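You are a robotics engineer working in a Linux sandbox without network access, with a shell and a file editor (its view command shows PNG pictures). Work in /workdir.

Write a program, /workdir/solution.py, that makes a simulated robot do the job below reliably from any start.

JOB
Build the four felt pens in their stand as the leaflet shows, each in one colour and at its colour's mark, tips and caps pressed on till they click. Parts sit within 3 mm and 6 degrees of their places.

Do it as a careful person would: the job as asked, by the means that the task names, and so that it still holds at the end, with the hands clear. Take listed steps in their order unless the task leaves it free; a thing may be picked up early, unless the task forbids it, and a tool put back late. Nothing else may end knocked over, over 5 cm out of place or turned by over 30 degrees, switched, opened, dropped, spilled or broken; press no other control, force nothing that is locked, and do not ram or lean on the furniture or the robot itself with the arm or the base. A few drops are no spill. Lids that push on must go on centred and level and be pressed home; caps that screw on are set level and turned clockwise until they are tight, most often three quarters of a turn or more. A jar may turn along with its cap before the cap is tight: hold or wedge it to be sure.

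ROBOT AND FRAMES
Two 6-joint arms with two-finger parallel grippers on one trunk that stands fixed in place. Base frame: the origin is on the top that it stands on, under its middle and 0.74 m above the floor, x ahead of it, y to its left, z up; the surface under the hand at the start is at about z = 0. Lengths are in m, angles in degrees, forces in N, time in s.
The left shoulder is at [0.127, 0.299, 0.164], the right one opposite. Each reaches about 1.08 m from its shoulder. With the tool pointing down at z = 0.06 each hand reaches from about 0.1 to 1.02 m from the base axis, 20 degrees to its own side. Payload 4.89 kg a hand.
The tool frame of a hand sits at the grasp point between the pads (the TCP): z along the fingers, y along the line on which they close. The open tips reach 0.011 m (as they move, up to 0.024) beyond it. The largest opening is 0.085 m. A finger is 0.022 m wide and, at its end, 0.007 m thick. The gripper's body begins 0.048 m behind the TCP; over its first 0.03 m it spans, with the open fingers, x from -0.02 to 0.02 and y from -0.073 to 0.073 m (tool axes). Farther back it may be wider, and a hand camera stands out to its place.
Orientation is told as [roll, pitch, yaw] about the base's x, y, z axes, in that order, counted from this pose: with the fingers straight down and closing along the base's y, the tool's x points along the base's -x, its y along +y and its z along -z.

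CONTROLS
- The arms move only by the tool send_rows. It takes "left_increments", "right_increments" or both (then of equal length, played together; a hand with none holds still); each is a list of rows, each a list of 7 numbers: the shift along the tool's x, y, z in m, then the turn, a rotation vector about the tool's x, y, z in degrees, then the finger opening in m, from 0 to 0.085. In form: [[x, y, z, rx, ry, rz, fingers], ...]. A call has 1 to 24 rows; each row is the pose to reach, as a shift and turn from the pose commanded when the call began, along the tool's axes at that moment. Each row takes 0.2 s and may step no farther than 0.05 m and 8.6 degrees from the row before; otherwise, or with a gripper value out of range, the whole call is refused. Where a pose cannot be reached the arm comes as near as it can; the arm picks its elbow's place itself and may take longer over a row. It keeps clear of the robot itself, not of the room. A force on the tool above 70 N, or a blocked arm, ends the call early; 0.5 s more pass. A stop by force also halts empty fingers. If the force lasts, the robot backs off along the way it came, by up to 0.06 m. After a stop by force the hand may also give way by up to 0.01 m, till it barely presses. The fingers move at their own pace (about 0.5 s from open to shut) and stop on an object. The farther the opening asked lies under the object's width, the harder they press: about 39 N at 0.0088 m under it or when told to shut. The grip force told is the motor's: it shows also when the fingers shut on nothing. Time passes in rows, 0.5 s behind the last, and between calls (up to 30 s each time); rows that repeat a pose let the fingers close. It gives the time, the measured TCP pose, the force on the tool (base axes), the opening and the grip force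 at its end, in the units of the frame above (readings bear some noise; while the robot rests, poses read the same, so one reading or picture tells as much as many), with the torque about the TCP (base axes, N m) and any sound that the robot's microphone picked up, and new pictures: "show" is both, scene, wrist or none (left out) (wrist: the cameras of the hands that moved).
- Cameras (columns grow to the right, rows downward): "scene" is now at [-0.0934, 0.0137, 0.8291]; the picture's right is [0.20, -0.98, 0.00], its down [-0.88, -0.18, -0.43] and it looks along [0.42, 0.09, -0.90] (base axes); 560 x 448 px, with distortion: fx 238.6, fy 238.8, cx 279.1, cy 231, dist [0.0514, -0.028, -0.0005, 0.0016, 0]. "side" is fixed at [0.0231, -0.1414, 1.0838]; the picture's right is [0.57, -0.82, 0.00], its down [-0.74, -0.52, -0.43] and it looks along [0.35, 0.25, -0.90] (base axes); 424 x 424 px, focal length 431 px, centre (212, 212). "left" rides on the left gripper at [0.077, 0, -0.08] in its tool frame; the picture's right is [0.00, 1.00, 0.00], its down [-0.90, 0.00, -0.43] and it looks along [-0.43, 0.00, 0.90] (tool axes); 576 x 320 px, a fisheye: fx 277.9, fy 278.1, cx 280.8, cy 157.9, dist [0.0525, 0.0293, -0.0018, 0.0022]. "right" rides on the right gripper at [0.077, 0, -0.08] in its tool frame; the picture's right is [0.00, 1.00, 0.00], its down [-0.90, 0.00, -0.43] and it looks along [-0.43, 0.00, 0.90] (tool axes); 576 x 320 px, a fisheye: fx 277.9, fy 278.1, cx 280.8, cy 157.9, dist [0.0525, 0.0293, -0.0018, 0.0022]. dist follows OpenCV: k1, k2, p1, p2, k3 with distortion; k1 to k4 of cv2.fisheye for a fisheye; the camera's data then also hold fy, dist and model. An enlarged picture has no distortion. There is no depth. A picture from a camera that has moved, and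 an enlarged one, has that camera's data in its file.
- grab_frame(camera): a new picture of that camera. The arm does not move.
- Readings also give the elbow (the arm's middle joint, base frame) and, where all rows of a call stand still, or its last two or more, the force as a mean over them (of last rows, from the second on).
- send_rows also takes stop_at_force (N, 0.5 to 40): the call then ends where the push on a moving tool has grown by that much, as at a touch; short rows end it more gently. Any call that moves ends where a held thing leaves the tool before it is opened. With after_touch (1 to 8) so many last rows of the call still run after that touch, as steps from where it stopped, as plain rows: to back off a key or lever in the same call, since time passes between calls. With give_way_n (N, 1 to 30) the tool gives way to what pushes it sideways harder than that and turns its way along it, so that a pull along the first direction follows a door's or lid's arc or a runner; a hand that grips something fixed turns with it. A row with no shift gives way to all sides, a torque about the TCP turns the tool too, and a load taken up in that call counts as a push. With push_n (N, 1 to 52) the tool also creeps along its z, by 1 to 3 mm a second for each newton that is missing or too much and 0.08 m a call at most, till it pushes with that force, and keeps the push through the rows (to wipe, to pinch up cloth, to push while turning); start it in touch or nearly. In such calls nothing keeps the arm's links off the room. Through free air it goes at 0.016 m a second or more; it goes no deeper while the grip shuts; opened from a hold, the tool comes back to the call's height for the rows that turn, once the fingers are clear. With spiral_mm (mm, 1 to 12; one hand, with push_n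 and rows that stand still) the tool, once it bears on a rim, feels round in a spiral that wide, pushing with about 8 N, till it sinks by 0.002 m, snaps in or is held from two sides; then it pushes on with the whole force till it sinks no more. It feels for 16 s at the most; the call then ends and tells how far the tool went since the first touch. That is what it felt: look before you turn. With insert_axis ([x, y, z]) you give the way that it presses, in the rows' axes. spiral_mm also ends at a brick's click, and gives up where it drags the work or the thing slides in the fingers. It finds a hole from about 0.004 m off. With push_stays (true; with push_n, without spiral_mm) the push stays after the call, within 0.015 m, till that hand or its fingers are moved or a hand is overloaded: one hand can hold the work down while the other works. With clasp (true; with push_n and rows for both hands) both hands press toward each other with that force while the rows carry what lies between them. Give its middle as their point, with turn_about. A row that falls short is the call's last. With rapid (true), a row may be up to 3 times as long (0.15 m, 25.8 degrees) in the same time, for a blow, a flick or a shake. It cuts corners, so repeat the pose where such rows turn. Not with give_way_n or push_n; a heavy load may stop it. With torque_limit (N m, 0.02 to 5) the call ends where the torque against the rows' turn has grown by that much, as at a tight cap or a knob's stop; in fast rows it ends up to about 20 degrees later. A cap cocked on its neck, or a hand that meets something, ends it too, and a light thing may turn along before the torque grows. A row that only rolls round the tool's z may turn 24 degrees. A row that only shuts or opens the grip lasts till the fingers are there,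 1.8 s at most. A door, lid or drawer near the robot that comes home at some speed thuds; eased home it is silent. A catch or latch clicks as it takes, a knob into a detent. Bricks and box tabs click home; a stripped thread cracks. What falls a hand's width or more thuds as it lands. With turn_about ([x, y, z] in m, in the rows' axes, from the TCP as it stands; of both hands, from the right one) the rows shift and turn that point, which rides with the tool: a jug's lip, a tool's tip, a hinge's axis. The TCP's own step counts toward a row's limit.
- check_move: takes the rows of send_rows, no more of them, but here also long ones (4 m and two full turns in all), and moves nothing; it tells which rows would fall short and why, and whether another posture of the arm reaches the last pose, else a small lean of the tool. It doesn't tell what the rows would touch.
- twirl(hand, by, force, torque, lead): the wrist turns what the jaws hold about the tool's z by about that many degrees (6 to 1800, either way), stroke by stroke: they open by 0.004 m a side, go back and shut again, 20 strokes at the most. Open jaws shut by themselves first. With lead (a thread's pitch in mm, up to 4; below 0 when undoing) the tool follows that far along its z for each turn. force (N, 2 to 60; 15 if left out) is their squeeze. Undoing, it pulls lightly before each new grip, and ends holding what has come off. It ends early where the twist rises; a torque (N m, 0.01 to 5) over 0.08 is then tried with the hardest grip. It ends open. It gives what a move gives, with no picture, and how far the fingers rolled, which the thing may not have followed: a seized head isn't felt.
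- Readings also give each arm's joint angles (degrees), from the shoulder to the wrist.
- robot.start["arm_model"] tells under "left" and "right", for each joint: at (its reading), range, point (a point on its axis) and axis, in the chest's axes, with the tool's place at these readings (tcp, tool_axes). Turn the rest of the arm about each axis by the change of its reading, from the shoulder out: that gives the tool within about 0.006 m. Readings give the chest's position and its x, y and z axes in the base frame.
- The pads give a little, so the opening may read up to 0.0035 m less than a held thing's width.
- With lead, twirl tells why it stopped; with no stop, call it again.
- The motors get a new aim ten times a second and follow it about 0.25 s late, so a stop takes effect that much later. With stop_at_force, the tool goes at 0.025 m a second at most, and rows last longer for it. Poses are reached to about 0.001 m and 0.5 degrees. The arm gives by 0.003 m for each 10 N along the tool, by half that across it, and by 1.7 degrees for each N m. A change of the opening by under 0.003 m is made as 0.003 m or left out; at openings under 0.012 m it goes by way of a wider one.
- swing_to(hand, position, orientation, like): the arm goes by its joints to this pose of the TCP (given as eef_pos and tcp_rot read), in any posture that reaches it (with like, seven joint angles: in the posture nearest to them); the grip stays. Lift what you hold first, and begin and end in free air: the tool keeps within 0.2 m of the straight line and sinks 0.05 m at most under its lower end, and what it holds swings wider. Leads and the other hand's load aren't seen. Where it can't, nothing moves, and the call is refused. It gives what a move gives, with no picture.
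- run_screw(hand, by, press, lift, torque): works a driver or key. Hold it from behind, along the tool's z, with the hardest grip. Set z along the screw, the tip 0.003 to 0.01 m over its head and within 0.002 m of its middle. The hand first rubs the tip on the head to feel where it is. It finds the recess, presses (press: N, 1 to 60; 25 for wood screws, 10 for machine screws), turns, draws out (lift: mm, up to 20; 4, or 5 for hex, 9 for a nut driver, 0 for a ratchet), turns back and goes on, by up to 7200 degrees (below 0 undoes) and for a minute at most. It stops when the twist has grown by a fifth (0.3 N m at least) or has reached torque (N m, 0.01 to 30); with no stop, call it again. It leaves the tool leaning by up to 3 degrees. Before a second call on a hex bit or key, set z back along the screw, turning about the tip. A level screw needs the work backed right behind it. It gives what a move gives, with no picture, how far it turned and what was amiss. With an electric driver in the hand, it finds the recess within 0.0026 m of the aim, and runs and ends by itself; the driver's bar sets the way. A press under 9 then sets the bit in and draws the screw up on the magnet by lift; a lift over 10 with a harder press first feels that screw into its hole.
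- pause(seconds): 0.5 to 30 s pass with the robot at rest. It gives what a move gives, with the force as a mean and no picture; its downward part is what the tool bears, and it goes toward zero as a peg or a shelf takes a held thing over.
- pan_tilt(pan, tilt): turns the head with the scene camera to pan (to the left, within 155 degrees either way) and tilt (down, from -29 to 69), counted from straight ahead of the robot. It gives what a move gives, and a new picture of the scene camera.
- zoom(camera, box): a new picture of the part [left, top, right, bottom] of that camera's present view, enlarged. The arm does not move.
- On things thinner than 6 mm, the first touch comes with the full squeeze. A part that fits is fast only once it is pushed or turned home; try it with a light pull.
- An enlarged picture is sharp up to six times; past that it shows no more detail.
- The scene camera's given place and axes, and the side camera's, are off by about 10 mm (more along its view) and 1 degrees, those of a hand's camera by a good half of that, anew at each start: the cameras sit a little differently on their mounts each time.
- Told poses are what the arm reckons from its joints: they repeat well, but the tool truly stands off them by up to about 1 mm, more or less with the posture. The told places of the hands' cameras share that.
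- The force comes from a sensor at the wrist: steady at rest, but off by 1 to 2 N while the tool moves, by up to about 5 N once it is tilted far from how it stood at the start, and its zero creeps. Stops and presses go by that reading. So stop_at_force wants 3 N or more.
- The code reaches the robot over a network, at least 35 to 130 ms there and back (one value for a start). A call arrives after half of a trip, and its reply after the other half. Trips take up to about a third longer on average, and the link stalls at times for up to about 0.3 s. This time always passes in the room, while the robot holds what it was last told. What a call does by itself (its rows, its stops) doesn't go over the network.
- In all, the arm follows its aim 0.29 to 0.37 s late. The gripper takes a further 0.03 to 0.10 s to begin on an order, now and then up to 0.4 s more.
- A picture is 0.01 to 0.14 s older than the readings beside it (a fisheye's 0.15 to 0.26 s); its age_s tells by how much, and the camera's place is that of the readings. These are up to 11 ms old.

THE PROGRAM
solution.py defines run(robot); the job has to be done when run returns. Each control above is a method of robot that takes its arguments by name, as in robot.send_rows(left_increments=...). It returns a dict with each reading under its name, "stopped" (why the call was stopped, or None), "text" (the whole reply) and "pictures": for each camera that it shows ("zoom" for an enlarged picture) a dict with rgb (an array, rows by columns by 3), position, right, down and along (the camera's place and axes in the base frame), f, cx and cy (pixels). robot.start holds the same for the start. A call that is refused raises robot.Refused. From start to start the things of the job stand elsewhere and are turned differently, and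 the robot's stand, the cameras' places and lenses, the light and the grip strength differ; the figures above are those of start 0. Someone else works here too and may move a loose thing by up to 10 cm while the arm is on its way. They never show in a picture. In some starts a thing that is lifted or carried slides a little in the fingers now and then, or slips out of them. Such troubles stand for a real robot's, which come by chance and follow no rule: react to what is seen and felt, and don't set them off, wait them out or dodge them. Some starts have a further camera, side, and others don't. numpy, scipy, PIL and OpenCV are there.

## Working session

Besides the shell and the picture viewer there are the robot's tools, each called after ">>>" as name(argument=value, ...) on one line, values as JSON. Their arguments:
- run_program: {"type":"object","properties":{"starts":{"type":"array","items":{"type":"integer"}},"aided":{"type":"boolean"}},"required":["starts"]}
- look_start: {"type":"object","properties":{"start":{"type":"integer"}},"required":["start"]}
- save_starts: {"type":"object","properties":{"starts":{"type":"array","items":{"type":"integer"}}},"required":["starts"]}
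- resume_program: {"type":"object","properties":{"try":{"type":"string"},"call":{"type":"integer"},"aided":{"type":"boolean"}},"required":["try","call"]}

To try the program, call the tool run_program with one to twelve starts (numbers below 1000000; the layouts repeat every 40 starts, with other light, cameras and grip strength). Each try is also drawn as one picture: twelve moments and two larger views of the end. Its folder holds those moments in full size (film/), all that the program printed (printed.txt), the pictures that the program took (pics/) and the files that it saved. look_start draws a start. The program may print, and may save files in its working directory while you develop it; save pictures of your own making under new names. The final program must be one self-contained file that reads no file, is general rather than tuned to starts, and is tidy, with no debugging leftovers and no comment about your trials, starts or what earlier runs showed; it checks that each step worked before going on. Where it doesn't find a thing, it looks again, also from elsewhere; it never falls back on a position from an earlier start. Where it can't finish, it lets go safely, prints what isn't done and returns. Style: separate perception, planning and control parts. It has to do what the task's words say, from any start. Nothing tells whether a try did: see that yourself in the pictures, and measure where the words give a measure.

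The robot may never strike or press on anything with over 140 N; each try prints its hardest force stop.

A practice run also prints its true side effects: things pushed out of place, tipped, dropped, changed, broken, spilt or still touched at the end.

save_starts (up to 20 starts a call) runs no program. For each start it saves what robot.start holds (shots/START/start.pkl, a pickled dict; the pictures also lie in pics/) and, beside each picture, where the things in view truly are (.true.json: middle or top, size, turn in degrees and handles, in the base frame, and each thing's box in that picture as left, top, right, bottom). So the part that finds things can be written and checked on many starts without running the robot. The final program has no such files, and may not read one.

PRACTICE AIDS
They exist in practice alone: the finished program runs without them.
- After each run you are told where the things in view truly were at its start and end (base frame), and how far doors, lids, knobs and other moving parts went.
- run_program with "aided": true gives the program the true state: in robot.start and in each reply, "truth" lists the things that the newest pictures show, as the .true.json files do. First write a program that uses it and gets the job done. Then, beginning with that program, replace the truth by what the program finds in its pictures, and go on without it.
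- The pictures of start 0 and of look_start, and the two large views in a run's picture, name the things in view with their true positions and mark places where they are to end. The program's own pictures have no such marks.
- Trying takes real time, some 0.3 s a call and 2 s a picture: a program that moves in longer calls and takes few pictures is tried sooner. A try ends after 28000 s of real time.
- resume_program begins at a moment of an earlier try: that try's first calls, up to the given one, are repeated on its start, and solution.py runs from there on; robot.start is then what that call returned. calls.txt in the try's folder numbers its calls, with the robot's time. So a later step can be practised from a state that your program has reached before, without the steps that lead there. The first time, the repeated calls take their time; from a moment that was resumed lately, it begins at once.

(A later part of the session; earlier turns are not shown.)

View /workdir/pics/m.png

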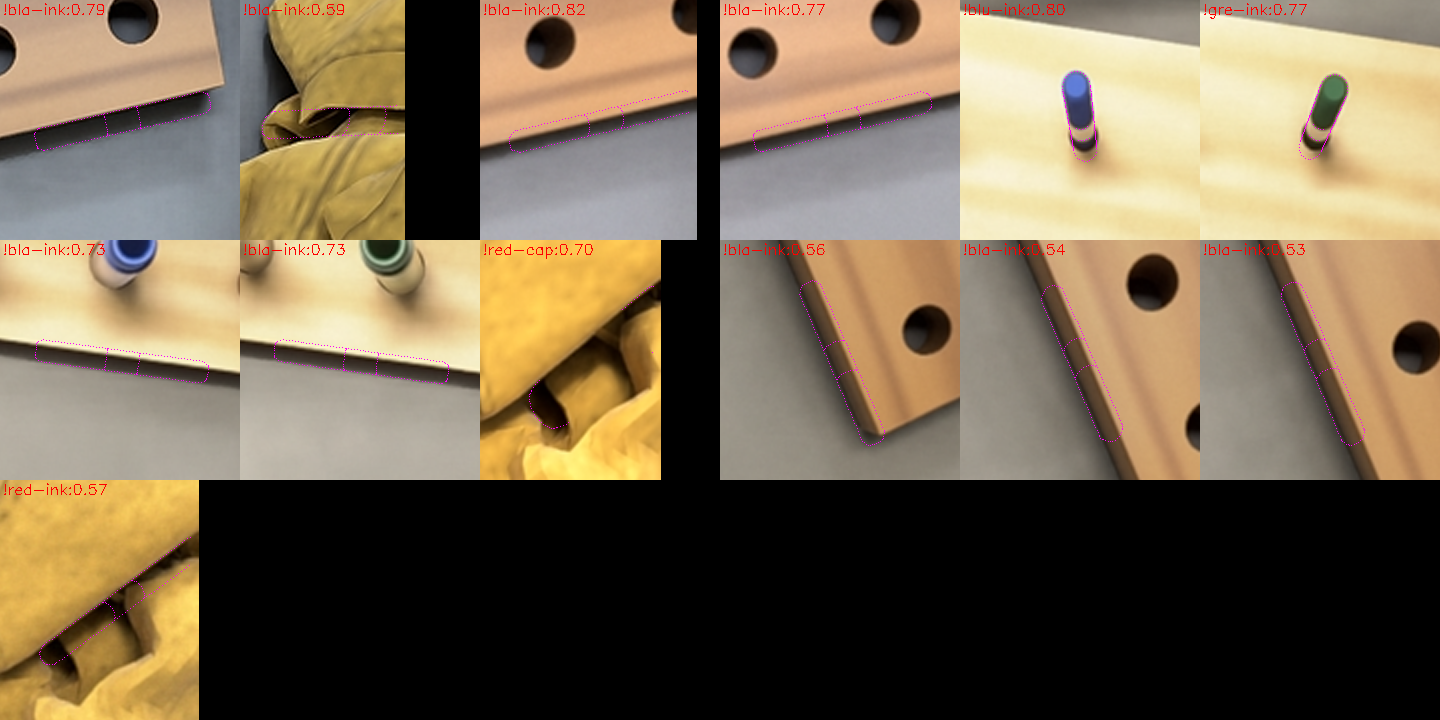

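```bash
cd /workdir && ls && wc -l src/*.py
```

```text
build.sh
dbg
dev.py
ed.py
exp
lg.sh
mont.py
pics
py.sh
runs
shots
solution.py
src
start0
  164 src/10_geometry.py
  308 src/20_kit.py
  123 src/25_robot.py
  493 src/30_perception.py
  343 src/40_planning.py
  139 src/50_control.py
  450 src/60_job.py
 2020 total
```

```bash
cd /workdir && cat src/10_geometry.py src/20_kit.py src/25_robot.py
```

```text
"""Builds four felt pens in their stand: all barrels, then ink cores, tips and caps.

The file has five parts: geometry, the model of the kit and the robot, perception, planning
and control; the job at the end ties them together. Lengths are in m, angles in radians.
"""
import itertools
from dataclasses import dataclass, replace
from functools import cached_property, lru_cache

import cv2
import numpy as np
from scipy.optimize import least_squares, linear_sum_assignment
from scipy.spatial.transform import Rotation

# ======================================================================================
# Geometry
# ======================================================================================

MM = 0.001
DEG = np.pi / 180
UP = np.array([0.0, 0.0, 1.0])


def norm(vectors):
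    return np.linalg.norm(vectors, axis=-1)


def unit(vectors):
    vectors = np.asarray(vectors, float)
    return vectors / (norm(vectors)[..., None] + 1e-12)


def heading(angle):
    """The level direction at this angle from x."""
    return np.stack([np.cos(angle), np.sin(angle), np.zeros_like(angle)], axis=-1)


def bearing(vector):
    return np.arctan2(vector[1], vector[0])


def wrap(angle):
    return (angle + np.pi) % (2 * np.pi) - np.pi


def angle_between(a, b):
    return np.arctan2(norm(np.cross(a, b)), np.dot(a, b))


def ramp(values, zero, one):
    return np.clip((values - zero) / (one - zero), 0, 1)


def turn(rotation_vector):
    return cv2.Rodrigues(np.asarray(rotation_vector, float))[0]


def turn_vector(rotation):
    return Rotation.from_matrix(rotation).as_rotvec()


def swing(a, b):
    """The least rotation that takes direction a to direction b."""
    axis = np.cross(a, b)
    if norm(axis) < 1e-9:
        axis = np.cross(a, np.eye(3)[np.argmin(np.abs(a))])
    return turn(unit(axis) * angle_between(a, b))


def pose(rotation, position):
    frame = np.eye(4)
    frame[:3, :3], frame[:3, 3] = rotation, position
    return frame


def inverse(frame):
    return pose(frame[:3, :3].T, -frame[:3, 3] @ frame[:3, :3])


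def apply(frame, points):
    return np.asarray(points) @ frame[:3, :3].T + frame[:3, 3]


def local(frame, points):
    return (np.asarray(points) - frame[:3, 3]) @ frame[:3, :3]


def shifted(frame, shift):
    return pose(frame[:3, :3], frame[:3, 3] + shift)


def turned(frame, rotation, pivot):
    return pose(rotation @ frame[:3, :3], pivot + rotation @ (frame[:3, 3] - pivot))


def around(point, radius):
    """Six points that mark a ball."""
    return point + radius * np.vstack([np.eye(3), -np.eye(3)])


def moved(thing, frame):
    """A thing whose frame is given within another frame, as seen from outside that one."""
    return replace(thing, frame=frame @ thing.frame)


class Box:
    """A solid between two corners given in a frame."""

    def __init__(self, frame, corner, opposite):
        self.frame = frame
        self.low, self.high = np.minimum(corner, opposite), np.maximum(corner, opposite)
        self.centre = apply(frame, (self.low + self.high) / 2)
        self.extent = norm(self.high - self.low) / 2

    def distance(self, points):
        inner = local(self.frame, points)
        excess = np.maximum(self.low - inner, inner - self.high)
        return norm(np.maximum(excess, 0)) + np.minimum(excess.max(-1), 0)

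    def hides(self, eye, points):
        start = local(self.frame, eye)
        way = local(self.frame, points) - start + 1e-12
        crossings = np.array([(self.low - start) / way, (self.high - start) / way])
        enter, leave = crossings.min(0).max(-1), crossings.max(0).min(-1)
        return (enter < leave) & (leave > 0) & (enter < 0.998)

    def skin(self, spacing):
        """Points that cover the surface."""
        ticks = [np.linspace(a, b, int(np.ceil((b - a) / spacing)) + 1)
                 for a, b in zip(self.low, self.high)]
        grid = np.stack(np.meshgrid(*ticks), -1).reshape(-1, 3)
        return apply(self.frame, grid[((grid == self.low) | (grid == self.high)).any(1)])


class Rod:
    """A solid cylinder between two points."""

    def __init__(self, start, end, radius):
        start, end = np.asarray(start, float), np.asarray(end, float)
        self.centre, self.axis = (start + end) / 2, unit(end - start)
        self.half, self.radius = norm(end - start) / 2, radius
        self.extent = np.hypot(self.half, radius)

    def distance(self, points):
        offsets = points - self.centre
        along = offsets @ self.axis
        beside = norm(offsets - along[..., None] * self.axis) - self.radius
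        beyond = np.abs(along) - self.half
        outside = np.hypot(np.maximum(beside, 0), np.maximum(beyond, 0))
        return outside + np.minimum(np.maximum(beside, beyond), 0)

    def hides(self, eye, points):
        nearest = norm(self.centre - eye) + np.linspace(-self.extent, self.extent, 15)
        depths = np.minimum(nearest, norm(points - eye)[:, None] - MM)
        probes = eye + unit(points - eye)[:, None] * depths[..., None]
        return self.distance(probes).min(1) < -0.3 * MM

    def spine(self, spacing):
        """Points along the axis: balls of the rod's radius about them stand for the rod."""
        reach = max(self.half - self.radius / 2, 0)
        steps = np.linspace(-reach, reach, int(2 * reach / spacing) + 2)
        return self.centre + steps[:, None] * self.axis


# ======================================================================================
# Model of the kit
# ======================================================================================

COLOURS = ("red", "green", "blue", "black")
OUTLINE_STEP = 1.2 * MM


class Shape:
    """A round part, measured in mm from its foot, the end that points down in the pen.

    profile: (height, radius) of its corners; waist: the stretch that fingers can hold;
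    grip: where the pads should begin, and may begin at the lowest, when it is fitted;
    seat: its foot's height in the pen; sunk: how deep it stands in its holder; bands: white
    stretches; mouth: (height, radius) of its bore; clip: how far its clip stands out, and
    between which heights.
    """

    def __init__(self, name, profile, waist, grip, seat, sunk=0, bands=(), mouth=None,
                 clip=(0, 0, 0)):
        self.name = name
        self.heights, self.radii = np.array([(0, 0), *profile, (profile[-1][0], 0)]).T * MM
        self.length, self.radius = self.heights[-1], self.radii.max()
        self.waist, self.grip = np.array(waist) * MM, np.array(grip) * MM
        self.seat, self.sunk = seat * MM, sunk * MM
        self.clip, *self.clip_span = np.array(clip) * MM
        self.bands = np.reshape(bands, (-1, 2)) * MM
        self.mouth = None if mouth is None else np.array(mouth) * MM

    def radius_at(self, heights):
        return np.interp(heights, self.heights[1:-1], self.radii[1:-1], left=0, right=0)

    @cached_property
    def surface(self):
        """Points and normals spread over the coloured surface."""
        around = heading(np.linspace(0, 2 * np.pi, 16, endpoint=False))
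        points, normals = [], []
        for k, (rise, swell) in enumerate(zip(np.diff(self.heights), np.diff(self.radii))):
            count = int(np.hypot(rise, swell) / (2.5 * MM)) + 1
            for share in (np.arange(count) + 0.5) / count:
                height, radius = self.heights[k] + share * rise, self.radii[k] + share * swell
                if not any(low - MM < height < high + MM for low, high in self.bands):
                    points.append(radius * around + height * UP)
                    normals.append(unit(rise * around - swell * UP))
        return np.vstack(points), np.vstack(normals)

    def outline(self, eye):
        """Points and tangents of the edges seen from an eye, all in the part's own frame.

        The flanks along a clip are left out, as it may stand out on either side.
        """
        far, toward = np.hypot(eye[0], eye[1]) + 1e-9, bearing(eye)
        rises, swells = np.diff(self.heights), np.diff(self.radii)
        points, tangents = [], []

        def faces(k, angles):
            return (rises[k] * (far * np.cos(angles) - self.radii[k])
                    > swells[k] * (eye[2] - self.heights[k]))

        def add_ring(height, radius, seen):
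            angles = np.linspace(-np.pi, np.pi, int(6.3 * radius / OUTLINE_STEP) + 6, False)
            angles = angles[seen(angles)] + toward
            points.append(radius * heading(angles) + height * UP)
            tangents.append(heading(angles + np.pi / 2))

        for k, (rise, swell) in enumerate(zip(rises, swells)):
            height, radius = self.heights[k], self.radii[k]
            if k > 0:
                add_ring(height, radius, lambda a: faces(k - 1, a) != faces(k, a))
            cosine = (radius + swell * (eye[2] - height) / max(rise, 1e-9)) / far
            if abs(cosine) < 1:
                count = int(np.hypot(rise, swell) / OUTLINE_STEP) + 1
                shares = (np.arange(count) + 0.5) / count
                shares = shares[np.searchsorted(self.clip_span, height + shares * rise) != 1]
                for out in heading(toward + np.arccos(cosine) * np.array([-1, 1])):
                    flank = swell * out + rise * UP
                    points.append(radius * out + height * UP + shares[:, None] * flank)
                    tangents.append(np.tile(unit(flank), (len(shares), 1)))
        for height in self.bands.ravel():
            radius = self.radius_at(height)
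            add_ring(height, radius, lambda a: far * np.cos(a) - radius > 0.2 * norm(eye))
        if self.mouth is not None and (eye[2] > self.mouth[0]) == (self.mouth[0] > 0):
            if abs(eye[2] - self.mouth[0]) > 0.25 * far:
                add_ring(*self.mouth, np.isfinite)
        points, tangents = np.vstack(points), np.vstack(tangents)
        probes = points + np.geomspace(0.5, 80, 14)[:, None, None] * MM * unit(eye - points)
        covered = (norm(probes[..., :2]) < self.radius_at(probes[..., 2]) - 0.05 * MM).any(0)
        return points[~covered], tangents[~covered]


BARREL_BODY = [(0, 6.5), (2, 8.3), (76, 8.3), (76, 6.8), (87, 6.8), (88, 6.0)]
TIP_HEAD = [(9, 6.7), (22, 6.7), (31, 2.6), (33.5, 2.4), (33.5, 1.6), (36, 1.5), (39, 0.5)]

BARREL = Shape("barrel", BARREL_BODY, waist=(2, 76), grip=(58, 46), seat=0, sunk=18,
               bands=[(65.5, 68.5)], mouth=(88, 5))
CORE = Shape("ink core", [(0, 3), (2, 4.25), (67, 4.25), (69, 3)], waist=(2, 67), grip=(56, 50),
             seat=8.5, sunk=18, bands=[(28, 41)])
TIP = Shape("tip", [(0, 2.8), (1.7, 4.25), (9, 4.25)] + TIP_HEAD, waist=(9, 22), grip=(12, 11),
            seat=79, sunk=9, bands=[(31, 33.5)])
CAP = Shape("cap", [(0, 9.25), (46, 9.25), (49, 8.2), (50, 6.2)], waist=(0, 46), grip=(26, 11),
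            seat=76, mouth=(0, 7.4), clip=(2.7, 11, 45))
TIPPED = Shape("barrel with tip", BARREL_BODY + [(79 + h, r) for h, r in TIP_HEAD], waist=(2, 76),
               grip=(58, 46), seat=0, bands=[(65.5, 68.5), (110, 112.5)])
STEPS = (BARREL, CORE, TIP, CAP)


@dataclass(frozen=True, eq=False)
class Part:
    """A round part; its frame has the origin at the foot and z along the axis."""

    shape: Shape
    colour: str
    frame: np.ndarray

    def __str__(self):
        return f"{self.colour} {self.shape.name}"

    @property
    def axis(self):
        return self.frame[:3, 2]

    @property
    def middle(self):
        return self.at(self.shape.length / 2)

    @property
    def top(self):
        return self.at(self.shape.length)

    @property
    def upright(self):
        return abs(self.axis[2]) > 0.95

    def overlaps(self, other):
        spine = np.array([self.at(share * self.shape.length) for share in (0.15, 0.4, 0.6, 0.8)])
        return any(solid.distance(spine).min() < 0 for solid in other.solids)

    def at(self, height):
        return self.frame[:3, 3] + height * self.axis

    def outline(self, eye):
        return self.shape.outline(eye)

    @cached_property
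    def solids(self):
        """The part as a few cylinders."""
        shape = self.shape
        cuts = [0, shape.length]
        if shape is TIP:
            cuts = [0, *shape.waist, shape.waist[1] + 5 * MM, shape.bands[0, 0], shape.length]
        return [Rod(self.at(a), self.at(b), shape.radius_at(a + 0.2 * (b - a)) + shape.clip / 2)
                for a, b in zip(cuts, cuts[1:])]


@dataclass(frozen=True, eq=False)
class Block:
    """A wooden block; its frame has the origin under its middle and x along its length."""

    frame: np.ndarray
    size = np.zeros(3)
    holds = ()

    @property
    def middle(self):
        return apply(self.frame, self.size[2] * UP)

    @cached_property
    def solids(self):
        return [Box(self.frame, self.size * [-0.5, -0.5, 0], self.size * [0.5, 0.5, 1])]

    @property
    def slots(self):
        """Each kind of part that it holds, standing in each of its places."""
        spots = apply(self.frame, np.vstack([self.row(56 * MM, y * MM) for y in (-32, 32)]))
        return [Part(shape, "", pose(np.eye(3), spot - shape.sunk * UP))
                for shape in self.holds for spot in spots]

    @classmethod
    def row(cls, pitch, y):
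        """Four evenly spaced spots on the top, in the block's own frame."""
        return np.array([[(k - 1.5) * pitch, y, cls.size[2]] for k in range(4)])

    @staticmethod
    def rectangle(middle, size, counts, share):
        """Points and tangents on this share of each side of a rectangle."""
        points, tangents = [], []
        for along, sign in itertools.product((0, 1), (-1, 1)):
            offsets = np.zeros((counts[along], 3))
            offsets[:, along] = np.linspace(-share, share, counts[along]) * size[along] / 2
            offsets[:, 1 - along] = sign * size[1 - along] / 2
            points.append(middle + offsets)
            tangents.append(np.tile(np.eye(3)[along], (counts[along], 1)))
        return np.vstack(points), np.vstack(tangents)

    def outline(self, eye):
        return self.rectangle(self.size[2] * UP, self.size, (40, 24), 0.95)

    @classmethod
    def pattern(cls, x, y):
        """Seen from above: 1 where there is bare wood, -1 where there must be none."""
        outside = np.maximum(np.abs(x) - cls.size[0] / 2, np.abs(y) - cls.size[1] / 2)
        return np.where(outside < 0, 1.0, -1.0 * (outside < 12 * MM))


class Rack(Block):
    """Holds the barrels and ink cores."""

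    size = np.array([230, 130, 22]) * MM
    holds = (BARREL, CORE)


class Board(Block):
    """Has a row of holes for the tips and a row of pegs for the caps."""

    size = np.array([230, 130, 16]) * MM
    holds = (TIP, CAP)

    @property
    def holes(self):
        return apply(self.frame, self.row(56 * MM, -32 * MM))

    @property
    def pegs(self):
        return apply(self.frame, self.row(56 * MM, 32 * MM))

    @cached_property
    def solids(self):
        slab = Box(self.frame, self.size * [-0.5, -0.5, 0], self.size * [0.5, 0.5, 1])
        return [slab] + [Rod(peg, peg + 10.5 * MM * UP, 6.6 * MM) for peg in self.pegs]


class Stand(Block):
    """Has a row of holes, each with a coloured mark on its -y side."""

    size = np.array([212, 76, 30]) * MM
    pitch, hole_y, hole_radius, hole_depth = 52 * MM, 8 * MM, 9 * MM, 26 * MM
    mark_y, mark_size = -24 * MM, np.array([34, 14.2]) * MM

    @property
    def holes(self):
        return apply(self.frame, self.row(self.pitch, self.hole_y))

    @property
    def marks(self):
        return apply(self.frame, self.row(self.pitch, self.mark_y))

    @property
    def slots(self):
        return [self.seated(BARREL, "", hole) for hole in range(4)]

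    @property
    def prints(self):
        """The space in which its coloured marks could be mistaken for parts."""
        half = np.array([self.size[0] / 2, 8 * MM, 12 * MM])
        middles = np.array([[0, self.mark_y, self.size[2]], [0, -self.size[1] / 2 + 4 * MM, 0.015]])
        return [Box(self.frame, middle - half, middle + half) for middle in middles]

    def seated(self, shape, colour, hole):
        """A part as it sits in the finished pen in a hole."""
        foot = self.holes[hole] + (shape.seat - self.hole_depth) * UP
        return Part(shape, colour, pose(np.eye(3), foot))

    def outline(self, eye):
        angles = np.linspace(0, 2 * np.pi, 20, endpoint=False)
        edges = [(hole + self.hole_radius * heading(angles), heading(angles + np.pi / 2))
                 for hole in self.row(self.pitch, self.hole_y)]
        edges += [self.rectangle(mark, self.mark_size, (10, 6), 0.55)
                  for mark in self.row(self.pitch, self.mark_y)]
        edges.append(self.rectangle(self.size[2] * UP, self.size, (24, 10), 0.95))
        return tuple(np.vstack(half) for half in zip(*edges))

    @classmethod
    def pattern(cls, x, y):
        beside = np.abs(np.abs(np.abs(x) - cls.pitch) - cls.pitch / 2)
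        mark = (beside < cls.mark_size[0] / 2) & (np.abs(y - cls.mark_y) < cls.mark_size[1] / 2)
        hole = np.hypot(beside, y - cls.hole_y) < cls.hole_radius
        return np.where(mark | hole, -3.0, super().pattern(x, y))


def ground_height(points, blocks, margin=0.0):
    """The height of the table or block under each point; blocks count as wider by `margin`."""
    height = np.zeros(np.shape(points)[:-1])
    for block in blocks:
        over = (np.abs(local(block.frame, points)) < block.size / 2 + margin)[..., :2].all(-1)
        height = np.maximum(height, over * block.size[2])
    return height


@dataclass(frozen=True, eq=False)
class Leaflet:
    """The propped-up sheet; its frame has the origin mid its lower edge and x to its back."""

    frame: np.ndarray
    width, slant, lean = 0.42, 0.33, 36 * DEG

    @cached_property
    def solids(self):
        sheet = self.frame @ pose(turn([0, self.lean, 0]), np.zeros(3))
        return [Box(sheet, [-0.005, -self.width / 2 - 0.02, 0],
                    [0.2, self.width / 2 + 0.02, self.slant])]

    @classmethod
    def pattern(cls, x, y):
        """Seen from above: 1 on the white lower margin, -1 on the table around it."""
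        outside = np.maximum(-x, np.abs(y) - cls.width / 2)
        return np.where(outside < 0, 1.0, -1.0 * (outside < 14 * MM)) * (x < 14 * MM)


# ======================================================================================
# Model of the robot
# ======================================================================================

FINGERS_DOWN = np.diag([-1.0, 1.0, -1.0])
WIDE_OPEN = 85 * MM
PAD_HALF_WIDTH = 11 * MM
CAMERA_PLACE = np.array([77, 0, -80]) * MM
CAMERA_GAZE = 12 * DEG  # from the tool's z to the middle of what the fingers leave in view
# The room, with a margin for where the robot stands in it.
FIXTURES = [Box(np.eye(4), [-0.15, -0.06, 0], [-0.01, 0.06, 1]),  # the head's mast
            Box(np.eye(4), [0.67, -2, 0], [1, 2, 1]),  # the wall behind the table
            Box(np.eye(4), [-1, 0.76, 0], [1, 2, 1]),  # the wall to its left
            Box(np.eye(4), [0.3, -2, 0.645], [1, 2, 1])]  # the shelf over it


def fingertip(opening):
    """How far the fingers reach beyond the TCP."""
    return (24.2 - 13 * ramp(opening, 12 * MM, WIDE_OPEN) ** 2.2) * MM


def finger_boxes(frame, opening):
    """The pads and their backs, then the links behind them."""
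    inner, tip = opening / 2 / MM, fingertip(opening) / MM
    sections = [(11, inner, inner + 7, tip, -14), (11, inner + 7, inner + 13.5, tip - 6.5, -14),
                (14, inner + 2, inner + 22, -4, -14), (18, inner, inner + 32, -14, -32),
                (20, 0, min(inner + 45, 75), -32, -48)]
    return [Box(frame, np.array([-x, sign * near, front]) * MM, np.array([x, sign * far, back]) * MM)
            for x, near, far, front, back in sections for sign in (-1, 1)]


@lru_cache(maxsize=None)
def hand_skin(opening):
    """Points on the hand in the tool's frame, each with the room it needs around it."""
    fingers = finger_boxes(np.eye(4), opening)
    body = [Box(np.eye(4), np.array(low) * MM, np.array(high) * MM) for low, high in (
        ([-20, -73, -100], [20, 73, -48]), ([-56, -25, -120], [-30, 25, -82]),
        ([65, -22, -117], [100, 22, -82]), ([30, -22, -120], [65, 22, -100]))]
    groups = [(box.skin(spacing * MM), room * MM)
              for boxes, spacing, room in ((fingers[:4], 3.7, 0), (fingers[4:], 9, 3), (body, 13, 6))
              for box in boxes]
    groups.append((Rod(-0.1 * UP, -0.2 * UP, 0.038).spine(0.02), 0.045))
    return (np.vstack([points for points, _ in groups]),
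            np.concatenate([np.full(len(points), room) for points, room in groups]))


class Posture:
    """How an arm stands, by six numbers that change as smoothly as its joints do.

    They are: the azimuth of the arm's plane, the wrist's reach in it, the TCP's height, the
    tool's pitch in that plane, its splay out of it and its roll.
    """

    UPPER_ARM, FOREARM, WRIST_LINK, HAND, OFFSET = 0.425, 0.392, 0.1, 0.242, 0.134

    def __init__(self, base, values):
        self.base, self.values = base, values
        azimuth, self.reach, height, self.pitch, self.splay, self.roll = values
        self.out, across = heading(azimuth), heading(azimuth + np.pi / 2)
        self.inward = -np.sign(base[1]) * across
        self.link = np.cos(self.pitch) * self.out + np.sin(self.pitch) * UP
        z = np.cos(self.splay) * np.cross(across, self.link) + np.sin(self.splay) * across
        x = -turn(self.roll * z) @ self.link
        self.wrist = base + self.reach * self.out + self.OFFSET * self.inward
        self.wrist[2] = height - self.HAND * z[2]
        self.frame = pose(np.c_[x, np.cross(z, x), z], self.wrist + self.HAND * z)
        self.cuff = self.wrist - self.WRIST_LINK * self.link - self.OFFSET * self.inward
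        self.span = norm(self.cuff - base)

    @classmethod
    def holding(cls, base, frame):
        x, z = frame[:3, 0], frame[:3, 2]
        wrist = frame[:3, 3] - cls.HAND * z - base
        reach = np.sqrt(max(norm(wrist[:2]) ** 2 - cls.OFFSET ** 2, 0))
        azimuth = bearing(wrist) + np.sign(base[1]) * np.arctan2(cls.OFFSET, reach)
        across = heading(azimuth + np.pi / 2)
        link = unit(np.cross(z, across))
        return cls(base, np.array([azimuth, reach, frame[2, 3],
                                   np.arctan2(z @ heading(azimuth), -z[2]), np.arcsin(z @ across),
                                   np.arctan2(np.cross(x, link) @ z, -x @ link)]))

    @cached_property
    def upper_rods(self):
        """The column, shoulder, upper arm and forearm."""
        line = unit(self.cuff - self.base)
        along = (self.UPPER_ARM ** 2 - self.FOREARM ** 2 + self.span ** 2) / (2 * self.span)
        above = np.cross(line, np.cross(UP, self.out))
        elbow = self.base + along * line + np.sqrt(max(self.UPPER_ARM ** 2 - along ** 2, 0)) * above
        beside = self.OFFSET * self.inward
        return [Rod(self.base * [1, 1, 0], self.base + 0.06 * UP, 0.075),
                Rod(self.base, self.base + 0.2 * self.inward, 0.06),
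                Rod(self.base + beside, elbow + beside, 0.05), Rod(elbow, self.cuff, 0.04)]

    @cached_property
    def wrist_rods(self):
        return [Rod(self.cuff - 0.055 * self.inward, self.cuff + self.OFFSET * self.inward, 0.04),
                Rod(self.wrist - 0.155 * self.link, self.wrist, 0.04),
                Rod(*apply(self.frame, [-0.3 * UP, -0.1 * UP]), 0.04)]

    @cached_property
    def wrist_points(self):
        return np.vstack([rod.spine(0.025) for rod in self.wrist_rods])

    @cached_property
    def ease(self):
        """How far the arm is from its limits and from touching itself, roughly in m."""
        points, rooms = (values[::-5] for values in hand_skin(WIDE_OPEN))
        hand = apply(self.frame, points)
        return min(self.span - 0.155, 0.79 - self.span, self.reach - 0.118,
                   0.2 * (171 * DEG - abs(self.roll)), 0.2 * (65 * DEG - abs(self.splay)),
                   *((rod.distance(hand) - rooms).min() - gap
                     for rod, gap in zip(self.upper_rods, (0, 0, 0.047, 0.005))),
                   *(rod.distance(self.wrist_points).min() - 0.055 for rod in self.upper_rods[:3]))

    @property
    def solids(self):
        """The space that the other arm has to keep out of."""
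        hand = Rod(*apply(self.frame, [-0.13 * UP, 0.03 * UP]), 0.1)
        return [Rod(rod.centre - (rod.half + 0.02) * rod.axis,
                    rod.centre + (rod.half + 0.02) * rod.axis, rod.radius + 0.015)
                for rod in (*self.upper_rods, *self.wrist_rods, hand)]
```

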